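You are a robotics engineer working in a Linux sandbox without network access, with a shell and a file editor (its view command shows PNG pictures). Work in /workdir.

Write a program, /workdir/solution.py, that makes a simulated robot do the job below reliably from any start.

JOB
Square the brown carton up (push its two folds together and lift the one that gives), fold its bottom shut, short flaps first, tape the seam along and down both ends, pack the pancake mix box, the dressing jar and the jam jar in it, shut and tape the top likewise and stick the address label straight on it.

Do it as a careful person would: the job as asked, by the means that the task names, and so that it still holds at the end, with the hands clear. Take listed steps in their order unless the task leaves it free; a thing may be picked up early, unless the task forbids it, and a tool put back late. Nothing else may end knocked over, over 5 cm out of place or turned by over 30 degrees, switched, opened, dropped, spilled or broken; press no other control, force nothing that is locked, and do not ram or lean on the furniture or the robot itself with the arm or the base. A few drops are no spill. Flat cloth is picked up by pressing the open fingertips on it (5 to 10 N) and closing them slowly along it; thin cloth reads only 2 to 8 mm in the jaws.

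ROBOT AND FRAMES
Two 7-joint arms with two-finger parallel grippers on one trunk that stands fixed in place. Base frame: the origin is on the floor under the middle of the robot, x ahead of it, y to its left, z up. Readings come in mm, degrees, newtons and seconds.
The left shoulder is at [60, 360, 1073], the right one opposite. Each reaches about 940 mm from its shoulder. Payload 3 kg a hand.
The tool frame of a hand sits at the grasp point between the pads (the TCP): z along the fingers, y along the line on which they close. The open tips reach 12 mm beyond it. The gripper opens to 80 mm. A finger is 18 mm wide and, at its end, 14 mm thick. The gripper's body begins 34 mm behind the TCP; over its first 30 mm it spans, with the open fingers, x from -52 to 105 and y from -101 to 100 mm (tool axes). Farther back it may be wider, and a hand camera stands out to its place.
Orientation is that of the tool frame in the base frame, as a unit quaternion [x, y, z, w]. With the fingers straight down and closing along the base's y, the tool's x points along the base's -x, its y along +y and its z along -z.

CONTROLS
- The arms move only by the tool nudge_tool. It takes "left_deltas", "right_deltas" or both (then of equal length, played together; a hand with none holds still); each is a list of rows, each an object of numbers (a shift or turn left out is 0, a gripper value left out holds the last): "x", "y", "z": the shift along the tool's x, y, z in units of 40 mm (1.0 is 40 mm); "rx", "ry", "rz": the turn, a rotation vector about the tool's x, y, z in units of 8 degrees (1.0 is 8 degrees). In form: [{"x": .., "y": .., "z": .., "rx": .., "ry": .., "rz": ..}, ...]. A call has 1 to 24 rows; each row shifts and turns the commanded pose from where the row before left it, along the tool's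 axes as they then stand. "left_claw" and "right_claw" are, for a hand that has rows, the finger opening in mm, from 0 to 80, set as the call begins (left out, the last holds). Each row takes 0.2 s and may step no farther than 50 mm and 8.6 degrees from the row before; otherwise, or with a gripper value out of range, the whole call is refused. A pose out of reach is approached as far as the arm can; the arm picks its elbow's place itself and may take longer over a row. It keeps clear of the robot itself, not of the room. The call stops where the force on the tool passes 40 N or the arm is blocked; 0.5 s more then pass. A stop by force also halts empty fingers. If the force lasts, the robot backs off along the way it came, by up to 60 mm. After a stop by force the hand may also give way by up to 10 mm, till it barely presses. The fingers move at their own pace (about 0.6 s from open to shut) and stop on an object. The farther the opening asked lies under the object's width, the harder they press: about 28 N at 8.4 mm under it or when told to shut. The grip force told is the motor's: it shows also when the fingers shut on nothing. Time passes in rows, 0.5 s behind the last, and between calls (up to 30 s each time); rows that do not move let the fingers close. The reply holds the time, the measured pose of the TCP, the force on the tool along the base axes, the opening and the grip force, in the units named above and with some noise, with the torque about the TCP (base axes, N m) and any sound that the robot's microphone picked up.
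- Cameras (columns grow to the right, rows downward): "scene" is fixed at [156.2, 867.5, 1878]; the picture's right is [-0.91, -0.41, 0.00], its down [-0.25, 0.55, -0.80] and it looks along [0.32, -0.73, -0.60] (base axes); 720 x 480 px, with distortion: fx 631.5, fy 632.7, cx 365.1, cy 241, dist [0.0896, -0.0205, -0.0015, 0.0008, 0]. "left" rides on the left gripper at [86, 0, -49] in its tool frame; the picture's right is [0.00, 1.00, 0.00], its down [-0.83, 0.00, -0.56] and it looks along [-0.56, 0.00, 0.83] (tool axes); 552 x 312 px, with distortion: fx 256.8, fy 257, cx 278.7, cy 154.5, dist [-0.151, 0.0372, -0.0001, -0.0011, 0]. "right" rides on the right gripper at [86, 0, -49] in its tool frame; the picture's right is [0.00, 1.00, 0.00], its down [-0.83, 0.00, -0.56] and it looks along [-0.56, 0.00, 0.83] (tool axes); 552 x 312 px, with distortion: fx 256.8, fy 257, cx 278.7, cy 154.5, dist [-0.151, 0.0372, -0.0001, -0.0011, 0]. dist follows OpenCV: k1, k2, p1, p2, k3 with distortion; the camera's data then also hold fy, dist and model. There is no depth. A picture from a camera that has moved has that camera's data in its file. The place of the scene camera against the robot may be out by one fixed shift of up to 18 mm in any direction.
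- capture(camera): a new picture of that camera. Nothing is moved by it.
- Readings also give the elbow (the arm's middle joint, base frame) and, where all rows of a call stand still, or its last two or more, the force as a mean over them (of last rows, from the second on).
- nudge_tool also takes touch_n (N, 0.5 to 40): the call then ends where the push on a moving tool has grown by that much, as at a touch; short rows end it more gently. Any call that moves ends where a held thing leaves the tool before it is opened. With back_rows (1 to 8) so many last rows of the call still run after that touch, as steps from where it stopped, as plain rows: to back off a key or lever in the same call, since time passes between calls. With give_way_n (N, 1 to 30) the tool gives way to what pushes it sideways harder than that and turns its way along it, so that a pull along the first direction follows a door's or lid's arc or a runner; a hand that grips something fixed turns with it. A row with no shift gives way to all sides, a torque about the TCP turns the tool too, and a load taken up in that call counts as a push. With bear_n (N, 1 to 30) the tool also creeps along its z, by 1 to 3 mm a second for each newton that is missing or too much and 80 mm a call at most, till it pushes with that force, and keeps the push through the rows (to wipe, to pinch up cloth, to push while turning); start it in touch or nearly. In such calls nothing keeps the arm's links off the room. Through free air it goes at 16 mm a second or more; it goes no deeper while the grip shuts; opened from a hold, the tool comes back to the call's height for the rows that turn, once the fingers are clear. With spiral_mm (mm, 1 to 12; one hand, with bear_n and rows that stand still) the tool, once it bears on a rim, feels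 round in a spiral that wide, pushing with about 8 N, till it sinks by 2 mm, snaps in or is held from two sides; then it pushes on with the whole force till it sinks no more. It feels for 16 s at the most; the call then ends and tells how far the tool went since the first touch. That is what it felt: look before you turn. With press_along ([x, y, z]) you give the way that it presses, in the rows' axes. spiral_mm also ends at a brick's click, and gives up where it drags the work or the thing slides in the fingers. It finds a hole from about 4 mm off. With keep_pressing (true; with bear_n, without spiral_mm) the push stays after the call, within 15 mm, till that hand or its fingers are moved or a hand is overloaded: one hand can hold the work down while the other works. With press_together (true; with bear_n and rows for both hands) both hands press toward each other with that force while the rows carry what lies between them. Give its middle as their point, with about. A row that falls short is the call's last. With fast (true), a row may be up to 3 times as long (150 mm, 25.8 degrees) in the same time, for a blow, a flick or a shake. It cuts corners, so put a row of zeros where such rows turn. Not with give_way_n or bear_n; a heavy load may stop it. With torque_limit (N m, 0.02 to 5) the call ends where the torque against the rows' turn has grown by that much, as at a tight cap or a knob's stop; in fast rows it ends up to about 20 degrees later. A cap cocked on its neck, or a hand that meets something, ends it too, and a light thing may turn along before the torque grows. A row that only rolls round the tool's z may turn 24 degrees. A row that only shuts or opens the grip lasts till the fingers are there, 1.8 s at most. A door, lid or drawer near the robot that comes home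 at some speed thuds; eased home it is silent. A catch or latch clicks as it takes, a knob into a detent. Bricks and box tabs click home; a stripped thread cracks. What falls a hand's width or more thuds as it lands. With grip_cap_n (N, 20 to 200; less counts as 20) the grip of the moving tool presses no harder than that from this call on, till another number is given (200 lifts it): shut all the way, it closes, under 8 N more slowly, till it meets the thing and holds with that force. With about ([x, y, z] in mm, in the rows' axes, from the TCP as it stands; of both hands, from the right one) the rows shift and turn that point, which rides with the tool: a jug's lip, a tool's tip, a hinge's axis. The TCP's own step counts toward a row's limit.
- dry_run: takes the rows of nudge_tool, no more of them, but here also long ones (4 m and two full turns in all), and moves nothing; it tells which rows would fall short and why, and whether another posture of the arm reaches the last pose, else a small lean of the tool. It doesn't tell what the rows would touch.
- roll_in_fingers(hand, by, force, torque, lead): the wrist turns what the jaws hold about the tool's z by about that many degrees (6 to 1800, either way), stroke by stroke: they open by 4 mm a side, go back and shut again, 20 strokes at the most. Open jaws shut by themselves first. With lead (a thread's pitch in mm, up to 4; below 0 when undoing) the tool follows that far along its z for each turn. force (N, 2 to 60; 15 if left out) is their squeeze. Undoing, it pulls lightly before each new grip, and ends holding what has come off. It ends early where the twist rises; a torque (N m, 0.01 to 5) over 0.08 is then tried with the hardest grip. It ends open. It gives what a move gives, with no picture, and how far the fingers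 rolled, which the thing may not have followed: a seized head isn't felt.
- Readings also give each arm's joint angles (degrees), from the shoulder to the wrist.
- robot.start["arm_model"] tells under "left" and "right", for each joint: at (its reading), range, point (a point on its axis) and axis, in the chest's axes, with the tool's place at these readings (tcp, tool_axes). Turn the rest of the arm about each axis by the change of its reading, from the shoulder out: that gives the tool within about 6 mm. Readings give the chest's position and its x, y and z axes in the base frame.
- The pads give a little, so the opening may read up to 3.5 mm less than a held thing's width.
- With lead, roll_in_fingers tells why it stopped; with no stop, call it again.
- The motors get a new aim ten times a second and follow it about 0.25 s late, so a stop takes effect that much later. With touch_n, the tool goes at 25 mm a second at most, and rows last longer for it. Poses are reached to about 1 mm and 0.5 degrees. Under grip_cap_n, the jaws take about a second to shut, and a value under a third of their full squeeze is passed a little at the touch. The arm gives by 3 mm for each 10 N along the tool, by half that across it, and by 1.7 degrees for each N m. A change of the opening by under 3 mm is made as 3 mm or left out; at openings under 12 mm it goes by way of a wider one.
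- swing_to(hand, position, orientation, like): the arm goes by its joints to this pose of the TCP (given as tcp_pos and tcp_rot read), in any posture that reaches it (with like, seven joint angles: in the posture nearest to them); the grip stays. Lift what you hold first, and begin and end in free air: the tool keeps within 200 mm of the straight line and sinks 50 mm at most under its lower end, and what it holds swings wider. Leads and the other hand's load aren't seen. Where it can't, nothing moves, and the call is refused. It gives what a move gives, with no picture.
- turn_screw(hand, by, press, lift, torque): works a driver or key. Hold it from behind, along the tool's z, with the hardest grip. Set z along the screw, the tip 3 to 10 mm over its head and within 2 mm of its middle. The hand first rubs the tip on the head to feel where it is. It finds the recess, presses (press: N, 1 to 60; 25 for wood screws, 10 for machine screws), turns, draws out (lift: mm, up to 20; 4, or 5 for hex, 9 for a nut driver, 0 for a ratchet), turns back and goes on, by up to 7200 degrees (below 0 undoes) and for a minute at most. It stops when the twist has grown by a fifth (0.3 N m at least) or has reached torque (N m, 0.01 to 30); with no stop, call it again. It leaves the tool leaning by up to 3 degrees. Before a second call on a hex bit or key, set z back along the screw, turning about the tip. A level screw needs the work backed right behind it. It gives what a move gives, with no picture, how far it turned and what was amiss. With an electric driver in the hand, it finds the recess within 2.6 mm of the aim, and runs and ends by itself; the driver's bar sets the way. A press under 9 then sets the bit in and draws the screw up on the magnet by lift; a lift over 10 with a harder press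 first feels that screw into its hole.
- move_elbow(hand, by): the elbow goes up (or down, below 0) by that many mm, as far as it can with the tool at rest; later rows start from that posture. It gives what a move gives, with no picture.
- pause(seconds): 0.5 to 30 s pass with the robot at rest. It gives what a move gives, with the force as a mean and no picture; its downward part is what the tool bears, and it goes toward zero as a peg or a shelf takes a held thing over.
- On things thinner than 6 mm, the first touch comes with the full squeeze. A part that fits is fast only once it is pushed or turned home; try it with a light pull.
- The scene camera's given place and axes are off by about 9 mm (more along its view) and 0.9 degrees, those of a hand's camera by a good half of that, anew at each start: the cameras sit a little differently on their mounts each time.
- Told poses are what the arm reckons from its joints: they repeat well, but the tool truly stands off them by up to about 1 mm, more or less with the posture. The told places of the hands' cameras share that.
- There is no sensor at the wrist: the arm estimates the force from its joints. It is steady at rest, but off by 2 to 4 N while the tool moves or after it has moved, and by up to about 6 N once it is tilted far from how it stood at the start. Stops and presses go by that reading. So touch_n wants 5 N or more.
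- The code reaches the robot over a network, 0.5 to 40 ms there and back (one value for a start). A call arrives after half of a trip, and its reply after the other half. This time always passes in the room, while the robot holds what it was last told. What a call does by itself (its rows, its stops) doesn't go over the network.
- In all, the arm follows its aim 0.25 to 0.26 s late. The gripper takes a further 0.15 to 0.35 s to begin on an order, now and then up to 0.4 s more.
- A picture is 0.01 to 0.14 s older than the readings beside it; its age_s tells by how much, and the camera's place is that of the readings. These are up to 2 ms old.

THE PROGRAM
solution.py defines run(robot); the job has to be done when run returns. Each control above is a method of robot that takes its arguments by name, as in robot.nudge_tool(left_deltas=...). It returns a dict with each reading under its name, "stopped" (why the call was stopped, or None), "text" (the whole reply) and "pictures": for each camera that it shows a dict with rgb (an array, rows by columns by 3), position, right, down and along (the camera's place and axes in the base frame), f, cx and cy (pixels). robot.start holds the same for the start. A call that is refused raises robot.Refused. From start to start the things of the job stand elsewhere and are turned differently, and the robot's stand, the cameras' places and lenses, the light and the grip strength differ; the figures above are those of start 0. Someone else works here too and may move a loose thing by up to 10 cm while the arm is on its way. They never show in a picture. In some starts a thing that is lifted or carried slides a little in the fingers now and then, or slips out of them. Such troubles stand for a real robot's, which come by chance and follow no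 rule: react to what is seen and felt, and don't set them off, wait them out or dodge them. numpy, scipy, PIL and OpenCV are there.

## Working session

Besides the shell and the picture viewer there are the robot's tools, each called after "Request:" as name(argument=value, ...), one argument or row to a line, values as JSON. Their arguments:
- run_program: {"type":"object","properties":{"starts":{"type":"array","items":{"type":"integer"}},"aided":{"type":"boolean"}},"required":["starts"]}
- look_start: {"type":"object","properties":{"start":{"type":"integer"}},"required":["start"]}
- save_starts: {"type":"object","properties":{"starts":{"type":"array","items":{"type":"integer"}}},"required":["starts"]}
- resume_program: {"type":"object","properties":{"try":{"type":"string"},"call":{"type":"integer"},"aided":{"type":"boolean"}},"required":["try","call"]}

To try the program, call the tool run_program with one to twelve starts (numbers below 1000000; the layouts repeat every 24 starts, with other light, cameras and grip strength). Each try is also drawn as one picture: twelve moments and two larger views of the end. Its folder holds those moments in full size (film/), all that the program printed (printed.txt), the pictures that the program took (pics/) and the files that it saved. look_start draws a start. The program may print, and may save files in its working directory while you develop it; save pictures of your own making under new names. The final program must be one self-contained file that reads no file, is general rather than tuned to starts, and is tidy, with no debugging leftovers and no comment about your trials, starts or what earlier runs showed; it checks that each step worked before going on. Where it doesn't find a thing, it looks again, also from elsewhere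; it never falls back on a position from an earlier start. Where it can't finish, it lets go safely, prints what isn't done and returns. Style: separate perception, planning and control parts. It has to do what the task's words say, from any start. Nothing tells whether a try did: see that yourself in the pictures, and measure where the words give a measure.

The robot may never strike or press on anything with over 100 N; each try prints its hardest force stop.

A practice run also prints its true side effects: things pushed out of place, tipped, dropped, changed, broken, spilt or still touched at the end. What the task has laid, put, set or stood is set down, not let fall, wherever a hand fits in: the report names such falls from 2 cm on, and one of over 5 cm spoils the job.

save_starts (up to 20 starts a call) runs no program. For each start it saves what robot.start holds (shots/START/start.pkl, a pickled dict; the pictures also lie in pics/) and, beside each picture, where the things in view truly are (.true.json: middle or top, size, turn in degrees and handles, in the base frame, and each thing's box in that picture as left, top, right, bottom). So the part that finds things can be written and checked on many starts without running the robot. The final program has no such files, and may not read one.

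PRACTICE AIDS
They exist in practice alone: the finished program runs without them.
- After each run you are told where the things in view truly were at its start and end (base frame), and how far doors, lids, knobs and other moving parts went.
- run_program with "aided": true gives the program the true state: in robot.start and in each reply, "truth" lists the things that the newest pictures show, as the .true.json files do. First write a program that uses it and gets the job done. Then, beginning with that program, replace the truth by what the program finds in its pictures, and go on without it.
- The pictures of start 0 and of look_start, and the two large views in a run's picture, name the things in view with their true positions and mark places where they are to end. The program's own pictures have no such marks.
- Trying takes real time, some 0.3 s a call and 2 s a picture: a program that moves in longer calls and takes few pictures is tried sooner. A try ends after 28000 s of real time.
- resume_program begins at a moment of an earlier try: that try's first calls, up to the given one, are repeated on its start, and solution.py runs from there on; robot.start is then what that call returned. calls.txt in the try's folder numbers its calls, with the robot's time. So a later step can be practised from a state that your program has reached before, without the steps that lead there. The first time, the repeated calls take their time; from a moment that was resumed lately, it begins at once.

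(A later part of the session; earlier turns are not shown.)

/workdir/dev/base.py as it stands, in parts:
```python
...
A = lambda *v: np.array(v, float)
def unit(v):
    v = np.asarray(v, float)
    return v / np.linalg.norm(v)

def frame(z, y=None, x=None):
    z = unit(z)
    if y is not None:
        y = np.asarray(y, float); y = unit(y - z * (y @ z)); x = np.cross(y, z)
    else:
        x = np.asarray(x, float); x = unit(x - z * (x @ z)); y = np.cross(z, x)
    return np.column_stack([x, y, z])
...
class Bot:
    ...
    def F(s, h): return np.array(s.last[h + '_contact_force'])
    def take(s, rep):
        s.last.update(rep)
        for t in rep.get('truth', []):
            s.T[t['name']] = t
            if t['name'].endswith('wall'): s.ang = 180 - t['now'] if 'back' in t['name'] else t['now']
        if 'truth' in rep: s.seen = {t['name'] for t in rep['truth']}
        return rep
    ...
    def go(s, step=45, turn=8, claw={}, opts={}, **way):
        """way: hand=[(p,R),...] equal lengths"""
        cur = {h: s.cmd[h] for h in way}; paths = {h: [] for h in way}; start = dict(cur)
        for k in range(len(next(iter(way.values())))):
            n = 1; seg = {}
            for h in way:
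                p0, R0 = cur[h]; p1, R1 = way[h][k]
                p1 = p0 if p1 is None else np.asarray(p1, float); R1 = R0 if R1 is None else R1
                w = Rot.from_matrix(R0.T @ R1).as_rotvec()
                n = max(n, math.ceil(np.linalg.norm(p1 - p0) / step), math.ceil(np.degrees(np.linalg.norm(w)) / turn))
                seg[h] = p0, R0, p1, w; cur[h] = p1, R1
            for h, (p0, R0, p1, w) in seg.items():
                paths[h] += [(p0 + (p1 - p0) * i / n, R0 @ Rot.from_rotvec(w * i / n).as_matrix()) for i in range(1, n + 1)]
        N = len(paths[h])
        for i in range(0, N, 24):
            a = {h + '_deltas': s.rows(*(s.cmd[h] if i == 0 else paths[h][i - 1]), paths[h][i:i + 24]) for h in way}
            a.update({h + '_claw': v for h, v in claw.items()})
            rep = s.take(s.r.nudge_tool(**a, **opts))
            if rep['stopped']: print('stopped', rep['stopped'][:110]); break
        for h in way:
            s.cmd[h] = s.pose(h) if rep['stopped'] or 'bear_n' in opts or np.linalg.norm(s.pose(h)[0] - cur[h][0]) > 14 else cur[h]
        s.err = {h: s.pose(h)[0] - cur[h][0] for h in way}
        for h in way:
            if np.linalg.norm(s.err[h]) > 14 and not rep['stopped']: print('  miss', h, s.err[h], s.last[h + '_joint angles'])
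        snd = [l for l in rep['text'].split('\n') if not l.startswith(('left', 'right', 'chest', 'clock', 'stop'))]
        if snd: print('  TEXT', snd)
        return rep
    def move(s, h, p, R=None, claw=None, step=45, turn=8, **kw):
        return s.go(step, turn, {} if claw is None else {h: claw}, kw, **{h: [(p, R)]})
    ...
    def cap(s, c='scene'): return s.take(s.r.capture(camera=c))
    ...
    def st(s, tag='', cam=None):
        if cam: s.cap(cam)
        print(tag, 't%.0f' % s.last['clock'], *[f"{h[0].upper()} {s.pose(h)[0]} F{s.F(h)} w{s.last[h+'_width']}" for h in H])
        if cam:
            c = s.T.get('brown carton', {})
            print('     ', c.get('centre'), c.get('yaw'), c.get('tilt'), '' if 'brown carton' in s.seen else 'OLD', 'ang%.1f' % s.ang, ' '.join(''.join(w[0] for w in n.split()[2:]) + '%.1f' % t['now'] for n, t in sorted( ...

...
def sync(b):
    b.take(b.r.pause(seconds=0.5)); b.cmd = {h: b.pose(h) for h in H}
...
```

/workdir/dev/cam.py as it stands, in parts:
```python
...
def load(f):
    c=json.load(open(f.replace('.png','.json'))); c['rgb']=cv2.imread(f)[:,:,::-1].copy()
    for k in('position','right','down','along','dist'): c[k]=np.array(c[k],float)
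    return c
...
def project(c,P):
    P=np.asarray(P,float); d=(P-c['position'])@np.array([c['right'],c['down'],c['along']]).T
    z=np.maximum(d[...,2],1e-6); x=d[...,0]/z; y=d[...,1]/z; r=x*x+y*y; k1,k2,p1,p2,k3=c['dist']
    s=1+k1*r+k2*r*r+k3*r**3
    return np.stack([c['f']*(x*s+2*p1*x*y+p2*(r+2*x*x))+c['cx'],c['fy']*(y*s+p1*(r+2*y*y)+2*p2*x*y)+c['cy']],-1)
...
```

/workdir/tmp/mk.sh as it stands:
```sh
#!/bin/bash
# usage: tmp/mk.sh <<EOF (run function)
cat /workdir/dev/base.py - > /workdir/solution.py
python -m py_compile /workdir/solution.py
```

Request:
run_program(
  starts=[11],
  aided=true,
)

```text
start 11: the program ran to its end; ended at 59 s after 46 calls; force stops 2, the hardest at 40 N; side effects: none; picture: runs/018_start11/film.png
truly, at the start (base frame, mm): brown carton middle [707.0, -255.0, 742.0], turned -90.0 degrees; pancake mix box middle [578.0, 11.0, 761.0], turned 94.0 degrees; brown carton inside top [662.0, -255.0, 818.0], turned -90.0 degrees; dressing jar middle [779.0, -50.0, 772.0], turned 37.0 degrees; jam jar middle [723.0, 80.0, 772.0], turned -146.0 degrees; address label middle [687.0, -615.0, 815.0], turned -90.0 degrees; brown carton back bottom flap middle [618.0, -405.0, 751.0], turned to 0.0 degrees (shut 90.0, open 0.0); brown carton right bottom flap middle [622.0, -435.0, 744.0], turned to -0.0 degrees (shut 90.0, open 0.0); brown carton front bottom flap middle [618.0, -255.0, 742.0], turned to 0.0 degrees (shut 90.0, open 0.0); brown carton left bottom flap middle [622.0, -225.0, 748.0], turned to 0.0 degrees (shut 90.0, open 0.0); brown carton back wall middle [707.0, -405.0, 751.0], turned to 178.0 degrees (shut 90.0, open 0.0); brown carton right wall middle [707.0, -435.0, 744.0], turned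 to 2.0 degrees (shut 90.0, open 0.0); brown carton left wall middle [707.0, -225.0, 748.0], turned to 2.0 degrees (shut 90.0, open 0.0)
truly, at the end (base frame, mm): brown carton middle [627.0, -203.0, 742.0], turned -88.0 degrees; pancake mix box middle [578.0, 11.0, 761.0], turned 94.0 degrees; brown carton inside top [583.0, -205.0, 819.0], turned -88.0 degrees; dressing jar middle [779.0, -50.0, 772.0], turned 37.0 degrees; jam jar middle [723.0, 80.0, 772.0], turned -146.0 degrees; address label middle [687.0, -615.0, 815.0], turned -90.0 degrees; brown carton back wall middle [632.0, -336.0, 815.0], turned to 152.5 degrees (shut 90.0, open 0.0); brown carton right wall middle [633.0, -376.0, 777.0], turned to 27.5 degrees (shut 90.0, open 0.0); brown carton left wall middle [626.0, -164.0, 780.0], turned to 27.5 degrees (shut 90.0, open 0.0); brown carton back bottom flap middle [543.0, -339.0, 815.0], turned to 0.0 degrees (shut 90.0, open 0.0); brown carton right bottom flap middle [548.0, -378.0, 777.0], turned to 0.7 degrees (shut 90.0, open 0.0); brown carton back top flap middle [720.0, -333.0, 815.0], turned to 0.1 degrees (shut 90.0, open 0.0); brown carton right top flap middle [718.0, -373.0, 777.0], turned to -0.0 degrees (shut 90.0, open 0.0); brown carton left top flap middle [711.0, -161.0, 780.0], turned to 0.1 degrees (shut 90.0, open 0.0); brown carton left bottom flap middle [541.0, -167.0, 780.0], turned to 0.2 degrees (shut 90.0, open 0.0); label feeder middle [713.0, -615.0, 777.0], turned -90.0 degrees
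truly, parts that move: brown carton back bottom flap turns from 90 (shut) to 0 (open) degrees: 0 at the start, 0 to 0 on the way, 0 at the end; brown carton right bottom flap turns from 90 (shut) to 0 (open) degrees: -0 at the start, -0 to 0.7 on the way, 0.7 at the end; brown carton front bottom flap turns from 90 (shut) to 0 (open) degrees: 0 at the start, 0 to 0.1 on the way, 0.1 at the end; brown carton left bottom flap turns from 90 (shut) to 0 (open) degrees: 0 at the start, 0 to 0.2 on the way, 0.2 at the end; brown carton back wall turns from 90 (shut) to 0 (open) degrees: 178 at the start, 99.1 to 178 on the way, 152.5 at the end; brown carton right wall turns from 90 (shut) to 0 (open) degrees: 2 at the start, 2 to 80.9 on the way, 27.5 at the end; brown carton left wall turns from 90 (shut) to 0 (open) degrees: 2 at the start, 2 to 80.9 on the way, 27.5 at the end; brown carton back top flap turns from 90 (shut) to 0 (open) degrees: 0 at the start, 0 to 0.1 on the way, 0.1 at the end
1] w30.4 R [ 636.3 -480.7  859.9] F[ 0.1 -6.5  5.7] w29.6
      [635.0, -258.0, 744.0] -90.0 1  ang46.0 
stopped stopped in row 8 (left hand): the force on the tool passed its limit at 40 N (the readings are from after the 
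arc 60 t33 L [ 636.3 -160.4  755.5] F[ 0.7  3.4 -1.5] w30.4 R [ 637.2 -481.3  878.4] F[ 0.7 -0.3  0.6] w29.6
      [636.0, -279.0, 746.0] -90.0 2  ang56.6 
stopped stopped in row 5 (left hand): the force on the tool passed its limit at 40 N (the readings are from after the 
arc 70 t35 L [ 635.  -172.2  755.6] F[ 0.3  4.  -2.1] w30.6 R [ 636.3 -478.7  886.1] F[-0.1 -1.2  1.5] w29.6
      [635.0, -291.0, 746.0] -90.0 2  ang63.8 
arc 78 t37 L [ 636.8 -206.2  756.3] F[ 0.1  8.5 -5. ] w30.6 R [ 636.  -474.   900.6] F[ 0.6 -2.5  6.7] w29.6
      [636.0, -326.0, 748.0] -90.0 3  ang80.9 
left out t39 L [ 635.8 -194.   764.1] F[ 0.1  1.  -4.4] w30.6 R [ 635.2 -473.3  897.5] F[ 0.6 -1.4  1.9] w29.6
      [635.0, -313.0, 752.0] -90.0 5  ang78.2 
arc 90 t43 L [635.7 -88.6 956. ] F[ 0.6  0.3 -2.7] w30.6 R [ 635.2 -442.8  900. ] F[-0.4 -0.6  1.2] w29.6
      [627.0, -203.0, 742.0] -88.0 0  ang27.5 
arc 100 t45 L [635.7 -88.6 956. ] F[ 0.6  0.5 -2.8] w30.6 R [ 635.  -417.3  897.6] F[ 0.   0.5 -0.4] w29.6
      [627.0, -203.0, 742.0] -88.0 0  ang27.5 
arc 110 t47 L [635.7 -88.6 956. ] F[ 0.5  0.8 -2.8] w30.6 R [ 635.7 -393.2  891.8] F[-0.3  0.8  0.4] w29.6
      [627.0, -203.0, 742.0] -88.0 0  ang27.5 
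arc 118 t49 L [635.7 -88.6 956. ] F[ 0.8  1.2 -3. ] w30.6 R [ 635.4 -374.1  883.8] F[-1.5 -0.7  1.4] w29.6
      [627.0, -203.0, 742.0] -88.0 0  ang27.5 
arc 124 t50 L [635.7 -88.6 956. ] F[ 0.7  1.3 -2.4] w30.6 R [ 635.6 -361.3  875.8] F[-0.6 -0.1  2.1] w29.6
      [627.0, -203.0, 742.0] -88.0 0  ang27.5 
arc 115 t52 L [635.7 -88.6 956. ] F[ 0.7  1.2 -2.6] w30.6 R [ 635.3 -381.3  886.8] F[-1.   2.4 -0.5] w29.6
      [627.0, -203.0, 742.0] -88.0 0  ang27.5 
arc 105 t54 L [635.8 -88.5 955.9] F[ 0.9  1.3 -2.5] w30.6 R [ 635.9 -405.7  895.5] F[-0.8  1.5  1.6] w29.6
      [627.0, -203.0, 742.0] -88.0 0  ang27.5 
arc 95 t56 L [635.7 -88.5 956. ] F[ 0.7  1.4 -2.7] w30.6 R [ 635.1 -430.9  900.3] F[0.4 0.8 0.7] w29.6
      [627.0, -203.0, 742.0] -88.0 0  ang27.5 
arc 85 t58 L [635.7 -88.6 955.9] F[ 0.7  1.2 -2.3] w30.6 R [ 635.3 -456.1  899.9] F[ 0.2  1.5 -0.4] w29.6
      [627.0, -203.0, 742.0] -88.0 0  ang27.5 
free t58 L [636.  -88.2 955.7] F[-0.6  0.9 -2.1] w30.6 R [ 634.7 -476.   929.4] F[-0.2 -1.7  1.6] w29.6
      [627.0, -203.0, 742.0] -88.0 0  ang27.5
```

```bash
cd /workdir; head -10 runs/018_start11/printed.txt | cut -c1-200; f=($(ls runs/018_start11/pics/*_scene.png)); echo ${f[@]}; python - <<'EOF'
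import glob, cv2, numpy as np, sys
sys.path.insert(0,'/workdir/dev'); import cam
fs=sorted(glob.glob('/workdir/runs/018_start11/pics/*_scene.png'))
out=[]
for f in [fs[i] for i in (3,4,5,7,8,9)]:
    c=cam.load(f); u,v=cam.project(c,[636,-280,800]).astype(int)
    im=cv2.imread(f); im=cv2.copyMakeBorder(im,200,200,200,200,0)[v+200-90:v+200+70,u+200-110:u+200+110]
    out.append(cv2.resize(im,None,fx=2.3,fy=2.3,interpolation=cv2.INTER_CUBIC))
cv2.imwrite('/workdir/tmp/m.png',np.vstack([np.hstack(out[:3]),np.hstack(out[3:])]))
EOF
```

```text
up t16 L [600.   -0.2 999.6] F[-0.9 -1.2 -0.4] w30.6 R [ 626.5 -292.9  849.5] F[ 0.1  0.5 -1.1] w29.6
      [635.0, -227.0, 742.0] -90.0 0  ang2.0 
in t25 L [ 636.9 -112.8  754.8] F[-2.2 16.2  1.2] w30.6 R [ 636.5 -492.3  769.5] F[ -0.1 -13.9  -0.3] w29.6
      [636.0, -227.0, 742.0] -90.0 0  ang5.8 
arc 15 t26 L [ 636.5 -112.5  754.8] F[-1.7 12.9 -1.3] w30.6 R [ 636.4 -488.1  791.9] F[ -1.  -11.2   0.2] w29.6
      [636.0, -227.0, 742.0] -90.0 0  ang14.5 
arc 30 t29 L [ 635.9 -119.9  754.1] F[-0.4 11.4 -1.9] w30.6 R [ 637.2 -481.8  829.1] F[ -0.7 -10.2   3.3] w29.6
      [636.0, -236.0, 742.0] -90.0 0  ang29.8 
arc 45 t31 L [ 635.6 -140.   755.2] F[ 1.   8.4 -3.1] w30.4 R [ 636.3 -480.7  859.9] F[ 0.1 -6.5  5.7] w29.6
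      [635.0, -258.0, 744.0] -90.0 1  ang46.0 
runs/018_start11/pics/000_scene.png runs/018_start11/pics/015_scene.png runs/018_start11/pics/017_scene.png runs/018_start11/pics/019_scene.png runs/018_start11/pics/021_scene.png runs/018_start11/pics/023_scene.png runs/018_start11/pics/025_scene.png runs/018_start11/pics/027_scene.png runs/018_start11/pics/029_scene.png runs/018_start11/pics/032_scene.png runs/018_start11/pics/034_scene.png runs/018_start11/pics/036_scene.png runs/018_start11/pics/038_scene.png runs/018_start11/pics/040_scene.png runs/018_start11/pics/042_scene.png runs/018_start11/pics/044_scene.png runs/018_start11/pics/046_scene.png runs/018_start11/pics/048_scene.png runs/018_start11/pics/050_scene.png
```

View /workdir/tmp/m.png

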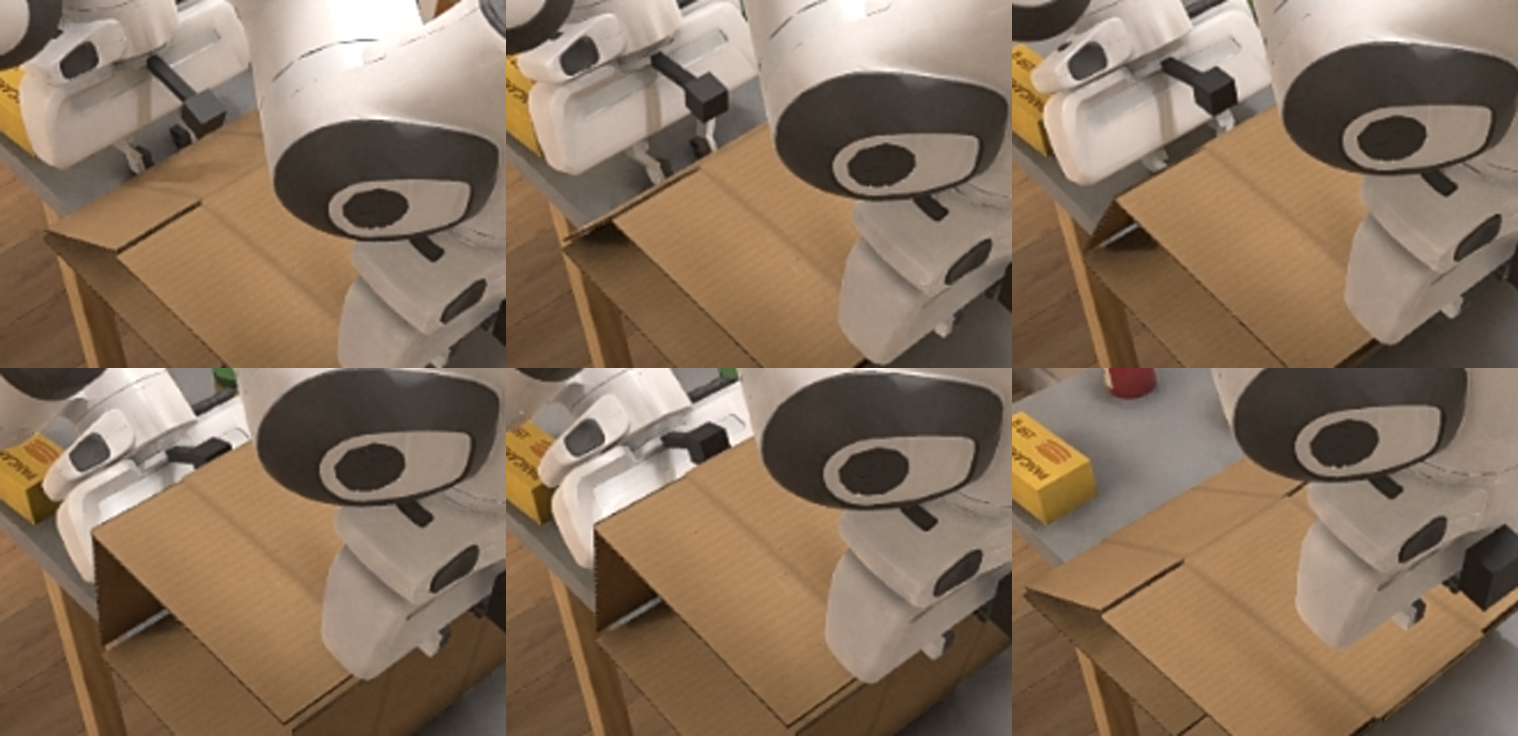

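```bash
cd /workdir; cat runs/018_start11/calls.txt | tr '\n' ';' | sed 's/ s nudge_tool/n/g; s/ s capture/c/g'; echo
cat >> dev/base.py <<'EOF'
Z = A(0, 0, 1)
def lean(inw, deg):
    a = math.radians(deg)
    return frame(inw * math.sin(a) - Z * math.cos(a), x=inw * math.cos(a) + Z * math.sin(a))
up = lambda pr, d: (pr[0] + Z * d, pr[1])
EOF
sed -i "s/rep\['stopped'\]\[:110\]/rep['stopped'][:400]/" dev/base.py
cat > tmp/sq.py <<'EOF'
c = A(635, -227, 743.5); e = A(0, 1, 0)
def left(phi, th, shift, push):
    R = lean(-e, th); f = math.radians(phi)
    up = R @ A(9, 0, 12); low = R @ A(-9, 0, 12)
    z = 741.5 - low[2]; h = z + up[2] - 743.5
    s = 0 if h < 3.5 * math.cos(f) else h / math.tan(f) - 3.5 / math.sin(f)
    s = min(s, 3)
    p = c + e * (105 - shift - s - push) - up; p[2] = z
    return p, R
def right(phi, shift, d, lift=0):
    R = lean(e, 10); f = math.radians(phi)
    return c - e * (105 + shift) + (150 - d) * (-e * math.cos(f) + Z * math.sin(f)) - R @ A(9, 0, 12) + Z * lift, R
EOF
(cat tmp/sq.py; cat <<'EOF'
def run(robot):
    b = Bot(robot)
    b.cmd = dict(left=left(45, 25, 30, 3), right=right(45, 30, 3))
    for k in range(1, 13):
        f = k / 12
        phi, th, sh, d = 45 + 25 * f, 25 + 20 * f, 30 + 50 * f, 3
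        b.go(step=4, turn=2, left=[left(phi, th, sh, d)], right=[right(phi, sh, d)]); b.st('arc %d' % phi); print(b.last['left_joint angles'], b.last['left_wrist_torque'], b.last['left_elbow'])
EOF
) | tmp/mk.sh
```

```text
1 3.8n;2 5.7n;3 7.5n;4 12.8n;5 14.7n;6 15.7n;7 15.7c;8 18.6n;9 20.8n;10 24.7n;11 24.7c;12 26.5n;13 26.5c;14 29.1n;15 29.1c;16 31.2n;17 31.3c;18 33.3n;19 33.3c;20 34.8n;21 34.9c;22 37.4n;23 37.4c;24 39.2n;25 39.2c;26 40.8n;27 42.9n;28 42.9c;29 44.9n;30 44.9c;31 46.9n;32 46.9c;33 48.6n;34 48.6c;35 50.0n;36 50.0c;37 51.8n;38 51.8c;39 53.8n;40 53.8c;41 55.8n;42 55.8c;43 57.7n;44 57.8c;45 58.5n;46 58.5c;
```

Request:
resume_program(
  try="018_start11",
  call=17,
  aided=true,
)

```text
start 11: the program ran to its end; ended at 41 s after 12 calls; force stops 0; side effects: food carton is still touched; food carton right is still touched; food carton back is still touched; food carton left is still touched; picture: runs/019_start11/film.png
truly, at the start (base frame, mm): brown carton middle [707.0, -255.0, 742.0], turned -90.0 degrees; pancake mix box middle [578.0, 11.0, 761.0], turned 94.0 degrees; brown carton inside top [662.0, -255.0, 818.0], turned -90.0 degrees; dressing jar middle [779.0, -50.0, 772.0], turned 37.0 degrees; jam jar middle [723.0, 80.0, 772.0], turned -146.0 degrees; address label middle [687.0, -615.0, 815.0], turned -90.0 degrees; brown carton back bottom flap middle [618.0, -405.0, 751.0], turned to 0.0 degrees (shut 90.0, open 0.0); brown carton right bottom flap middle [622.0, -435.0, 744.0], turned to -0.0 degrees (shut 90.0, open 0.0); brown carton front bottom flap middle [618.0, -255.0, 742.0], turned to 0.0 degrees (shut 90.0, open 0.0); brown carton left bottom flap middle [622.0, -225.0, 748.0], turned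 to 0.0 degrees (shut 90.0, open 0.0); brown carton back wall middle [707.0, -405.0, 751.0], turned to 178.0 degrees (shut 90.0, open 0.0); brown carton right wall middle [707.0, -435.0, 744.0], turned to 2.0 degrees (shut 90.0, open 0.0); brown carton left wall middle [707.0, -225.0, 748.0], turned to 2.0 degrees (shut 90.0, open 0.0)
truly, at the end (base frame, mm): brown carton middle [636.0, -308.0, 747.0], turned -90.0 degrees; pancake mix box middle [578.0, 11.0, 761.0], turned 94.0 degrees; dressing jar middle [779.0, -50.0, 772.0], turned 37.0 degrees; jam jar middle [723.0, 80.0, 772.0], turned -146.0 degrees; address label middle [687.0, -615.0, 815.0], turned -90.0 degrees; brown carton left wall middle [636.0, -227.0, 826.0], turned to 72.6 degrees (shut 90.0, open 0.0); brown carton right wall middle [636.0, -441.0, 813.0], turned to 72.6 degrees (shut 90.0, open 0.0); brown carton back wall middle [636.0, -360.0, 892.0], turned to 107.4 degrees (shut 90.0, open 0.0); brown carton left top flap middle [720.0, -227.0, 826.0], turned to 0.0 degrees (shut 90.0, open 0.0); brown carton left bottom flap middle [551.0, -228.0, 826.0], turned to 0.0 degrees (shut 90.0, open 0.0); brown carton right top flap middle [721.0, -440.0, 813.0], turned to -0.0 degrees (shut 90.0, open 0.0); brown carton right bottom flap middle [551.0, -441.0, 813.0], turned to -0.0 degrees (shut 90.0, open 0.0); brown carton back top flap middle [725.0, -360.0, 892.0], turned to 0.0 degrees (shut 90.0, open 0.0); brown carton back bottom flap middle [547.0, -360.0, 892.0], turned to 0.0 degrees (shut 90.0, open 0.0); brown carton front top flap middle [725.0, -308.0, 747.0], turned to 0.0 degrees (shut 90.0, open 0.0); brown carton front bottom flap middle [547.0, -308.0, 747.0], turned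 to 0.1 degrees (shut 90.0, open 0.0)
truly, parts that move: brown carton back bottom flap turns from 90 (shut) to 0 (open) degrees: 0 at the start, 0 to 0 on the way, 0 at the end; brown carton right bottom flap turns from 90 (shut) to 0 (open) degrees: -0 at the start, -0 to -0 on the way, -0 at the end; brown carton front bottom flap turns from 90 (shut) to 0 (open) degrees: 0 at the start, 0 to 0.1 on the way, 0.1 at the end; brown carton left bottom flap turns from 90 (shut) to 0 (open) degrees: 0 at the start, 0 to 0 on the way, 0 at the end; brown carton back wall turns from 90 (shut) to 0 (open) degrees: 178 at the start, 107.4 to 178 on the way, 107.4 at the end; brown carton right wall turns from 90 (shut) to 0 (open) degrees: 2 at the start, 2 to 72.6 on the way, 72.6 at the end; brown carton left wall turns from 90 (shut) to 0 (open) degrees: 2 at the start, 2 to 72.6 on the way, 72.6 at the end; brown carton back top flap turns from 90 (shut) to 0 (open) degrees: 0 at the start, 0 to 0 on the way, 0 at the end
arc 47 t32 L [ 635.4 -144.3  755.3] F[ 0.8  7.5 -2.5] w30.4 R [ 636.8 -480.9  863.8] F[ 0.5 -5.1  5.2] w29.6
[35.0, 59.2, 5.9, 79.2, 33.4, 29.3, 99.8] [-0.13, -0.13, 0.02] [311.9, 172.8, 1165.0]
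arc 49 t33 L [ 635.9 -148.1  755.3] F[ 0.3  8.8 -1.2] w30.6 R [ 637.1 -480.9  867.6] F[ 0.4 -5.1  5.6] w29.6
[34.0, 59.6, 7.5, 79.0, 34.5, 28.5, 98.3] [-0.08, -0.09, -0.07] [313.9, 175.2, 1161.9]
arc 51 t34 L [ 635.7 -152.4  755.6] F[ 0.1  9.2 -3.7] w30.6 R [ 636.8 -480.8  871.2] F[ 0.9 -4.4  4.7] w29.6
[33.3, 60.1, 8.8, 78.5, 35.4, 28.0, 97.0] [-0.2, -0.08, 0.01] [316.3, 176.8, 1160.1]
arc 53 t35 L [ 635.9 -156.7  756.1] F[ 0.4  9.6 -3.2] w30.6 R [ 637.1 -481.   874.2] F[ 1.4 -5.   4.4] w29.6
[32.3, 60.6, 10.4, 78.2, 36.5, 27.1, 95.3] [-0.17, -0.04, -0.08] [318.1, 179.0, 1158.0]
arc 55 t36 L [ 635.7 -161.   755.9] F[-0.8  9.4 -3.5] w30.6 R [ 637.  -480.9  877.5] F[ 1.8 -4.9  5.1] w29.6
[31.3, 61.1, 12.1, 77.9, 37.6, 26.2, 93.6] [-0.25, -0.1, -0.09] [320.9, 181.1, 1154.9]
arc 57 t37 L [ 636.1 -164.6  755.8] F[-0.4  8.6 -3.8] w30.6 R [ 636.8 -480.2  880.4] F[ 1.9 -4.5  5.5] w29.6
[30.2, 61.8, 13.8, 77.3, 38.6, 25.9, 91.9] [-0.22, -0.09, -0.11] [324.1, 183.9, 1152.0]
arc 59 t38 L [ 635.6 -168.7  755.7] F[ 0.3  9.2 -4.2] w30.6 R [ 636.5 -479.8  883.3] F[ 1.8 -4.8  4.9] w29.6
[29.3, 62.4, 15.3, 76.9, 39.6, 25.2, 90.2] [-0.23, -0.11, -0.09] [326.0, 186.0, 1148.9]
arc 61 t38 L [ 635.8 -172.6  756. ] F[ 0.2  8.4 -3.5] w30.6 R [ 636.9 -479.3  885.7] F[ 0.7 -4.   5.3] w29.6
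[28.2, 63.1, 17.2, 76.5, 40.8, 24.6, 88.2] [-0.16, -0.18, -0.19] [328.1, 189.0, 1146.1]
arc 63 t39 L [ 635.8 -177.3  756.1] F[ 0.2  7.9 -3.8] w30.6 R [ 636.5 -478.4  888.9] F[ 0.9 -3.9  5.6] w29.6
[27.3, 63.9, 18.8, 75.9, 41.7, 24.1, 86.5] [-0.24, -0.09, -0.18] [330.0, 190.2, 1141.9]
arc 65 t40 L [ 635.7 -180.6  755.5] F[ 1.3  7.5 -2.8] w30.6 R [ 636.8 -477.8  890.6] F[ 0.6 -4.3  6.9] w29.6
[26.2, 64.8, 20.7, 75.3, 42.8, 23.5, 84.4] [-0.21, -0.13, -0.11] [332.9, 193.0, 1137.0]
arc 67 t41 L [ 636.  -185.2  755.7] F[-0.3  7.4 -3.1] w30.6 R [ 637.1 -476.4  893.4] F[ 0.2 -4.5  6.4] w29.6
[25.4, 65.7, 22.3, 74.6, 43.6, 23.1, 82.7] [-0.15, -0.07, -0.01] [335.0, 195.1, 1132.9]
arc 70 t41 L [ 635.7 -188.2  756.5] F[ 0.   7.1 -4.2] w30.6 R [ 637.4 -476.   894.7] F[ 1.2 -3.9  6.3] w29.6
[24.3, 66.4, 24.1, 74.4, 44.7, 22.5, 80.7] [-0.29, -0.21, 0.07] [337.0, 198.0, 1131.0]
```

```bash
cd /workdir; (cat tmp/sq.py; cat <<'EOF'
def run(robot):
    b = Bot(robot)
    b.cmd = dict(left=left(70, 45, 80, 3), right=right(70, 80, 3))
    B = c - e * 185; psi = math.radians(68)
    def pose(phi, push=3):
        al = math.radians(phi - 68)
        D = B + 210 * (e * math.cos(al) + Z * math.sin(al)); C = B + 150 * (-e * math.cos(psi) + Z * math.sin(psi))
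        n = unit(C - D); RL = lean(-e, 45); RR = lean(e, min(45, max(10, phi - 68 - 10)))
        return dict(left=[(D + n * push - RL @ A(9, 0, 12), RL)], right=[(C - n * push - RR @ A(9, 0, 12), RR)])
    for phi in [75, 82, 90, 80, 70, 80, 90, 100, 110, 100, 90, 80, 70, 90, 110, 120, 130, 130, 120, 110, 100, 90, 80, 70]:
        b.go(step=4, turn=2, **pose(phi, 1)); b.take(robot.pause(seconds=20 if phi == 130 else 0.6)); F = b.F('left'), b.F('right'); b.cap()
        t = b.T['brown carton']
        print(phi, 'ang %.1f' % b.ang, t['centre'], t['tilt'], *F, b.err['left'], b.err['right'])
EOF
) | tmp/mk.sh
```

```text
(no output)
```

Request:
resume_program(
  try="019_start11",
  call=29,
  aided=true,
)

```text
start 11: the program ran to its end; ended at 169 s after 72 calls; force stops 0; side effects: food carton is still touched; food carton right is still touched; food carton left is still touched; picture: runs/020_start11/film.png
truly, at the start (base frame, mm): brown carton middle [707.0, -255.0, 742.0], turned -90.0 degrees; pancake mix box middle [578.0, 11.0, 761.0], turned 94.0 degrees; brown carton inside top [662.0, -255.0, 818.0], turned -90.0 degrees; dressing jar middle [779.0, -50.0, 772.0], turned 37.0 degrees; jam jar middle [723.0, 80.0, 772.0], turned -146.0 degrees; address label middle [687.0, -615.0, 815.0], turned -90.0 degrees; brown carton back bottom flap middle [618.0, -405.0, 751.0], turned to 0.0 degrees (shut 90.0, open 0.0); brown carton right bottom flap middle [622.0, -435.0, 744.0], turned to -0.0 degrees (shut 90.0, open 0.0); brown carton front bottom flap middle [618.0, -255.0, 742.0], turned to 0.0 degrees (shut 90.0, open 0.0); brown carton left bottom flap middle [622.0, -225.0, 748.0], turned to 0.0 degrees (shut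 90.0, open 0.0); brown carton back wall middle [707.0, -405.0, 751.0], turned to 178.0 degrees (shut 90.0, open 0.0); brown carton right wall middle [707.0, -435.0, 744.0], turned to 2.0 degrees (shut 90.0, open 0.0); brown carton left wall middle [707.0, -225.0, 748.0], turned to 2.0 degrees (shut 90.0, open 0.0)
truly, at the end (base frame, mm): brown carton middle [635.0, -306.0, 747.0], turned -90.0 degrees; pancake mix box middle [578.0, 11.0, 761.0], turned 94.0 degrees; dressing jar middle [779.0, -50.0, 772.0], turned 37.0 degrees; address label middle [687.0, -615.0, 815.0], turned -90.0 degrees; brown carton left wall middle [635.0, -227.0, 824.0], turned to 71.0 degrees (shut 90.0, open 0.0); brown carton right wall middle [635.0, -441.0, 813.0], turned to 71.0 degrees (shut 90.0, open 0.0); brown carton back wall middle [635.0, -362.0, 890.0], turned to 109.0 degrees (shut 90.0, open 0.0); brown carton left bottom flap middle [550.0, -227.0, 824.0], turned to 0.0 degrees (shut 90.0, open 0.0); brown carton left top flap middle [720.0, -228.0, 824.0], turned to 0.0 degrees (shut 90.0, open 0.0); brown carton right top flap middle [720.0, -441.0, 812.0], turned to -0.0 degrees (shut 90.0, open 0.0); brown carton right bottom flap middle [550.0, -441.0, 812.0], turned to -0.0 degrees (shut 90.0, open 0.0); brown carton back top flap middle [724.0, -362.0, 890.0], turned to 0.0 degrees (shut 90.0, open 0.0); brown carton back bottom flap middle [546.0, -362.0, 890.0], turned to 0.0 degrees (shut 90.0, open 0.0); brown carton front bottom flap middle [547.0, -306.0, 747.0], turned to 0.0 degrees (shut 90.0, open 0.0); label feeder middle [713.0, -615.0, 777.0], turned -90.0 degrees; red tape gun middle [917.0, -606.0, 769.0], turned 90.0 degrees
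truly, parts that move: brown carton back bottom flap turns from 90 (shut) to 0 (open) degrees: 0 at the start, 0 to 0 on the way, 0 at the end; brown carton right bottom flap turns from 90 (shut) to 0 (open) degrees: -0 at the start, -0 to -0 on the way, -0 at the end; brown carton front bottom flap turns from 90 (shut) to 0 (open) degrees: 0 at the start, 0 to 0.1 on the way, 0 at the end; brown carton left bottom flap turns from 90 (shut) to 0 (open) degrees: 0 at the start, 0 to 0 on the way, 0 at the end; brown carton back wall turns from 90 (shut) to 0 (open) degrees: 178 at the start, 49 to 178 on the way, 109 at the end; brown carton right wall turns from 90 (shut) to 0 (open) degrees: 2 at the start, 2 to 131 on the way, 71 at the end; brown carton left wall turns from 90 (shut) to 0 (open) degrees: 2 at the start, 2 to 131 on the way, 71 at the end; brown carton left top flap turns from 90 (shut) to 0 (open) degrees: 0 at the start, 0 to 0 on the way, 0 at the end
] 7 [ 0.4  4.4 -4.5] [ 1.1 -2.8  3.3] [-0.3 -0.5 -0.4] [ 1.8 -1.4  1.3]
82 ang 82.7 [635.0, -311.0, 767.0] 14 [ 1.   4.5 -4.3] [ 1.  -2.8  3.5] [-0.3 -0.3 -0.3] [ 1.8 -1.1  1.2]
90 ang 91.0 [635.0, -315.0, 781.0] 22 [ 1.3  3.7 -4.5] [ 0.9 -3.   3.4] [-0.5 -0.3  0.6] [ 1.6 -0.2  1. ]
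80 ang 81.0 [635.0, -310.0, 764.0] 12 [ 0.7  1.2 -1.1] [-1.1 -2.5  2.8] [-0.3 -0.8  0.8] [ 1.7 -0.8  1.1]
70 ang 71.4 [635.0, -308.0, 747.0] 3 [ 0.3  1.6 -0.4] [-1.  -1.8  3. ] [-0.2 -0.2  1.9] [ 1.9 -0.4  1.3]
80 ang 81.3 [635.0, -310.0, 764.0] 12 [ 0.7  3.2 -4.4] [-1.  -2.3  3.2] [-0.1 -0.9  1.1] [ 1.7 -0.4  1.4]
90 ang 91.4 [635.0, -315.0, 782.0] 22 [ 0.   4.1 -3.8] [-1.2 -1.9  2.7] [-0.1 -0.6  1.1] [ 1.5 -0.1  1.2]
100 ang 101.6 [635.0, -324.0, 798.0] 33 [ 1.3  4.  -4.3] [ 0.2 -1.1  2.7] [ 0.  -0.8  0.9] [ 1.2 -0.5  0.8]
110 ang 111.6 [635.0, -334.0, 812.0] 43 [ 0.2  3.2 -3.4] [-0.2 -0.1  1.5] [ 0.  -0.7  0.6] [1.9 0.3 0.9]
100 ang 101.8 [635.0, -324.0, 798.0] 33 [ 0.8  1.8 -2. ] [-1.2 -1.5  3.2] [-0.1 -1.1  1.2] [ 1.6 -0.1  1. ]
90 ang 91.6 [635.0, -316.0, 782.0] 23 [-0.2  2.  -1.9] [ 0.3 -1.4  2.6] [-0.4 -0.9  0.9] [ 1.7 -0.1  1.4]
80 ang 81.4 [635.0, -310.0, 765.0] 13 [ 0.9  3.5 -0.1] [ 0.7 -2.1  3.1] [ 0.  -0.6  1.5] [ 1.4 -0.5  1.4]
70 ang 71.5 [635.0, -308.0, 747.0] 3 [ 0.7  0.8 -0.3] [ 0.6 -1.7  3.2] [-0.1  0.1  2.1] [ 1.4 -0.4  1.5]
90 ang 91.1 [635.0, -315.0, 782.0] 23 [ 0.3  2.6 -5.4] [ 0.3 -1.8  1.9] [-0.2 -0.2  1.2] [ 1.3 -0.5  1. ]
110 ang 110.7 [635.0, -332.0, 813.0] 42 [-0.4  2.7 -4.4] [0.1 0.2 2.3] [-0.6  1.2  1.6] [1.3 0.4 0.3]
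120 ang 120.8 [635.0, -345.0, 825.0] 53 [ 0.   3.4 -4. ] [ 0.8 -1.4  3.9] [-0.7  1.8  1.2] [2.4 0.1 0.4]
130 ang 131.0 [635.0, -361.0, 835.0] 63 [ 0.7  3.9 -3.8] [-0.5 -1.5  3.2] [-0.5  1.2  0.9] [ 1.7 -1.  -0.1]
130 ang 131.0 [635.0, -361.0, 835.0] 63 [ 0.8  3.7 -3.9] [-0.3 -1.5  3.2] [-0.5  1.2  1.2] [ 1.7 -0.9  0. ]
120 ang 120.9 [635.0, -345.0, 825.0] 53 [-0.5  1.  -3.2] [-0.6 -0.9  2.2] [-0.1  1.7  1.6] [ 1.3  0.  -0.2]
110 ang 111.1 [635.0, -332.0, 813.0] 43 [ 1.4  1.1 -1.5] [-0.3 -0.3  1.1] [-0.2  1.3  1.3] [2.  0.9 0.1]
100 ang 101.1 [636.0, -322.0, 798.0] 33 [ 1.2  2.2 -1.9] [ 1.  -1.   0.9] [0.4 1.  1. ] [1.6 0.6 0.6]
90 ang 90.9 [635.0, -313.0, 782.0] 23 [ 0.8  0.7 -2.1] [ 0.9 -0.3  4.9] [-0.2  1.1  1.6] [1.8 1.  0.7]
80 ang 80.9 [635.0, -308.0, 765.0] 13 [ 0.5  0.9 -1.9] [ 1.3 -1.   4.2] [0.  1.1 1.8] [ 1.9 -0.7  0.6]
70 ang 71.0 [635.0, -306.0, 747.0] 3 [ 0.3  2.4 -1.1] [ 1.4 -0.9  4.4] [-0.2  1.7  1.9] [ 1.8 -0.1  0.9]
```

```bash
cd /workdir; (cat tmp/sq.py; cat <<'EOF'
def run(robot):
    b = Bot(robot); sync(b)
    L, RL = b.cmd['left']; P, RR = b.cmd['right']
    for k in range(1, 12):
        f = math.radians(68 - 4 * k); f0 = math.radians(68)
        b.move('right', P + 150 * A(0, math.cos(f0) - math.cos(f), math.sin(f) - math.sin(f0)), step=3); b.take(robot.pause(seconds=0.6)); F = b.F('left'), b.F('right'); b.cap()
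        t = b.T['brown carton']
        print(68 - 4 * k, 'ang %.1f' % b.ang, t['centre'], t['tilt'], *F, b.err['right'])
    b.go(left=[(L + [0, 30, 100], RL)], right=[(b.cmd['right'][0] + [0, -30, 100], RR)]); b.cap(); print(b.ang)
EOF
) | tmp/mk.sh; tail -1 runs/020_start11/calls.txt
```

```text
101 168.5 s capture
```

Request:
resume_program(
  try="020_start11",
  call=101,
  aided=true,
)

```text
start 11: the program ran to its end; ended at 199 s after 36 calls; force stops 1, the hardest at 40 N; side effects: none; picture: runs/021_start11/film.png
truly, at the start (base frame, mm): brown carton middle [707.0, -255.0, 742.0], turned -90.0 degrees; pancake mix box middle [578.0, 11.0, 761.0], turned 94.0 degrees; brown carton inside top [662.0, -255.0, 818.0], turned -90.0 degrees; dressing jar middle [779.0, -50.0, 772.0], turned 37.0 degrees; jam jar middle [723.0, 80.0, 772.0], turned -146.0 degrees; address label middle [687.0, -615.0, 815.0], turned -90.0 degrees; brown carton back bottom flap middle [618.0, -405.0, 751.0], turned to 0.0 degrees (shut 90.0, open 0.0); brown carton right bottom flap middle [622.0, -435.0, 744.0], turned to -0.0 degrees (shut 90.0, open 0.0); brown carton front bottom flap middle [618.0, -255.0, 742.0], turned to 0.0 degrees (shut 90.0, open 0.0); brown carton left bottom flap middle [622.0, -225.0, 748.0], turned to 0.0 degrees (shut 90.0, open 0.0); brown carton back wall middle [707.0, -405.0, 751.0], turned to 178.0 degrees (shut 90.0, open 0.0); brown carton right wall middle [707.0, -435.0, 744.0], turned to 2.0 degrees (shut 90.0, open 0.0); brown carton left wall middle [707.0, -225.0, 748.0], turned to 2.0 degrees (shut 90.0, open 0.0)
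truly, at the end (base frame, mm): brown carton middle [634.0, -306.0, 742.0], turned -90.0 degrees; pancake mix box middle [578.0, 11.0, 761.0], turned 94.0 degrees; dressing jar middle [779.0, -50.0, 772.0], turned 37.0 degrees; address label middle [687.0, -615.0, 815.0], turned -90.0 degrees; brown carton left wall middle [634.0, -236.0, 810.0], turned to 60.8 degrees (shut 90.0, open 0.0); brown carton left top flap middle [719.0, -236.0, 810.0], turned to 0.0 degrees (shut 90.0, open 0.0); brown carton left bottom flap middle [549.0, -236.0, 810.0], turned to 0.0 degrees (shut 90.0, open 0.0); label feeder middle [713.0, -615.0, 777.0], turned -90.0 degrees; brown carton right wall middle [634.0, -449.0, 808.0], turned to 60.8 degrees (shut 90.0, open 0.0); brown carton right top flap middle [719.0, -449.0, 808.0], turned to -0.0 degrees (shut 90.0, open 0.0); brown carton right bottom flap middle [549.0, -449.0, 808.0], turned to -0.0 degrees (shut 90.0, open 0.0); brown carton front bottom flap middle [545.0, -306.0, 742.0], turned to 0.0 degrees (shut 90.0, open 0.0); brown carton back wall middle [634.0, -379.0, 876.0], turned to 119.2 degrees (shut 90.0, open 0.0); brown carton back top flap middle [723.0, -379.0, 876.0], turned to 0.0 degrees (shut 90.0, open 0.0); brown carton back bottom flap middle [545.0, -379.0, 876.0], turned to 0.0 degrees (shut 90.0, open 0.0); red tape gun middle [917.0, -606.0, 769.0], turned 90.0 degrees
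truly, parts that move: brown carton back bottom flap turns from 90 (shut) to 0 (open) degrees: 0 at the start, 0 to 0 on the way, 0 at the end; brown carton right bottom flap turns from 90 (shut) to 0 (open) degrees: -0 at the start, -0 to -0 on the way, -0 at the end; brown carton front bottom flap turns from 90 (shut) to 0 (open) degrees: 0 at the start, 0 to 0.1 on the way, 0 at the end; brown carton left bottom flap turns from 90 (shut) to 0 (open) degrees: 0 at the start, 0 to 0 on the way, 0 at the end; brown carton back wall turns from 90 (shut) to 0 (open) degrees: 178 at the start, 49 to 178 on the way, 119.2 at the end; brown carton right wall turns from 90 (shut) to 0 (open) degrees: 2 at the start, 2 to 131 on the way, 60.8 at the end; brown carton left wall turns from 90 (shut) to 0 (open) degrees: 2 at the start, 2 to 131 on the way, 60.8 at the end; brown carton left top flap turns from 90 (shut) to 0 (open) degrees: 0 at the start, 0 to 0 on the way, 0 at the end
64 ang 67.1 [635.0, -306.0, 747.0] 3 [ 0.2  2.3 -1.2] [ 1.1 -1.7  4. ] [ 0.2  0.3 -0. ]
60 ang 62.7 [635.0, -306.0, 747.0] 3 [ 0.3  2.3 -1.2] [ 1.2 -1.2  3. ] [-0.1 -0.2 -0.6]
56 ang 58.7 [635.0, -306.0, 747.0] 3 [ 0.3  2.7 -1.1] [ 0.1 -0.4  3.3] [-0.3 -0.2 -0.4]
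52 ang 54.7 [635.0, -306.0, 747.0] 3 [ 0.2  2.5 -1.2] [-0.1 -0.6  2.2] [-0.5 -0.2 -0.3]
48 ang 50.5 [635.0, -306.0, 747.0] 3 [ 0.5  2.  -1.2] [ 0.5 -0.3  2.2] [-0.5 -0.6 -0.6]
44 ang 56.5 [635.0, -306.0, 747.0] 3 [ 0.9  1.6 -2.3] [0.5 0.  2.1] [-0.5  0.2 -1.3]
40 ang 56.6 [635.0, -306.0, 747.0] 3 [ 1.   1.5 -2.4] [ 1.  -0.1  1.3] [-0.2 -0.6 -1.1]
36 ang 56.7 [635.0, -306.0, 747.0] 3 [ 1.   1.7 -2.3] [1.3 0.9 0.8] [-0.5 -0.1 -0.9]
32 ang 56.8 [635.0, -306.0, 747.0] 3 [ 0.7  1.5 -2.8] [-0.1  0.3  1.9] [ 0.3 -0.3 -0.8]
28 ang 56.9 [635.0, -306.0, 747.0] 3 [ 0.8  1.3 -2.8] [-4.9  5.8 11.4] [-0.1  2.   3.8]
stopped stopped in row 4 (right hand): the force on the tool passed its limit at 40 N (the readings are from after the stop); the commanded pose is now the measured one
24 ang 57.2 [635.0, -306.0, 747.0] 3 [ 0.2  0.8 -3.5] [-3.2 -0.2  5.3] [ 0.6  4.4 12.8]
60.8
```

```bash
cd /workdir
(cat tmp/sq.py; cat <<'EOF'
def both(psi, al, th, shift, push, d):
    B = c - e * (105 + shift); a = math.radians(al); f = math.radians(psi)
    D = B + 210 * (e * math.cos(a) + Z * math.sin(a)); C = B + (150 - d) * (-e * math.cos(f) + Z * math.sin(f))
    RL = lean(-e, th); RR = lean(e, 10)
    return dict(left=[(D + unit(C - D) * push - RL @ A(9, 0, 12), RL)], right=[(C - RR @ A(9, 0, 12), RR)])
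def run(robot):
    b = Bot(robot)
    b.cmd = dict(left=left(70, 45, 80, 3), right=right(70, 80, 3))
    for a in [(78, 6, 54, 110, 1, 1), (88, 7, 63, 140, 1, 1), (90, 7, 63, 140, 1, 4)]:
        b.go(step=4, turn=2, **both(*a)); b.st(str(a), 'scene')
    L = b.cmd['left']
    b.move('left', L[0] + e * 8 - Z * 5, step=2); b.st('left out', 'scene')
    b.move('left', L[0] + e * 20 - Z * 5, step=2); b.st('left out', 'scene')
    b.move('left', L[0] + e * 120 + Z * 250)
    for phi, d in [(100, 3), (115, 2), (130, 1), (145, 0), (160, 0), (170, 0), (175, 0), (160, 0), (145, 0), (130, 0), (115, 0), (100, 0), (90, 0), (80, 0)]:
        b.move('right', *right(phi, 140, d), step=4); b.st('arc %d' % phi, 'scene')
    b.move('right', b.cmd['right'][0] - e * 20 + Z * 30); b.st('free', 'scene')
EOF
) | tmp/mk.sh
```

```text
(no output)
```

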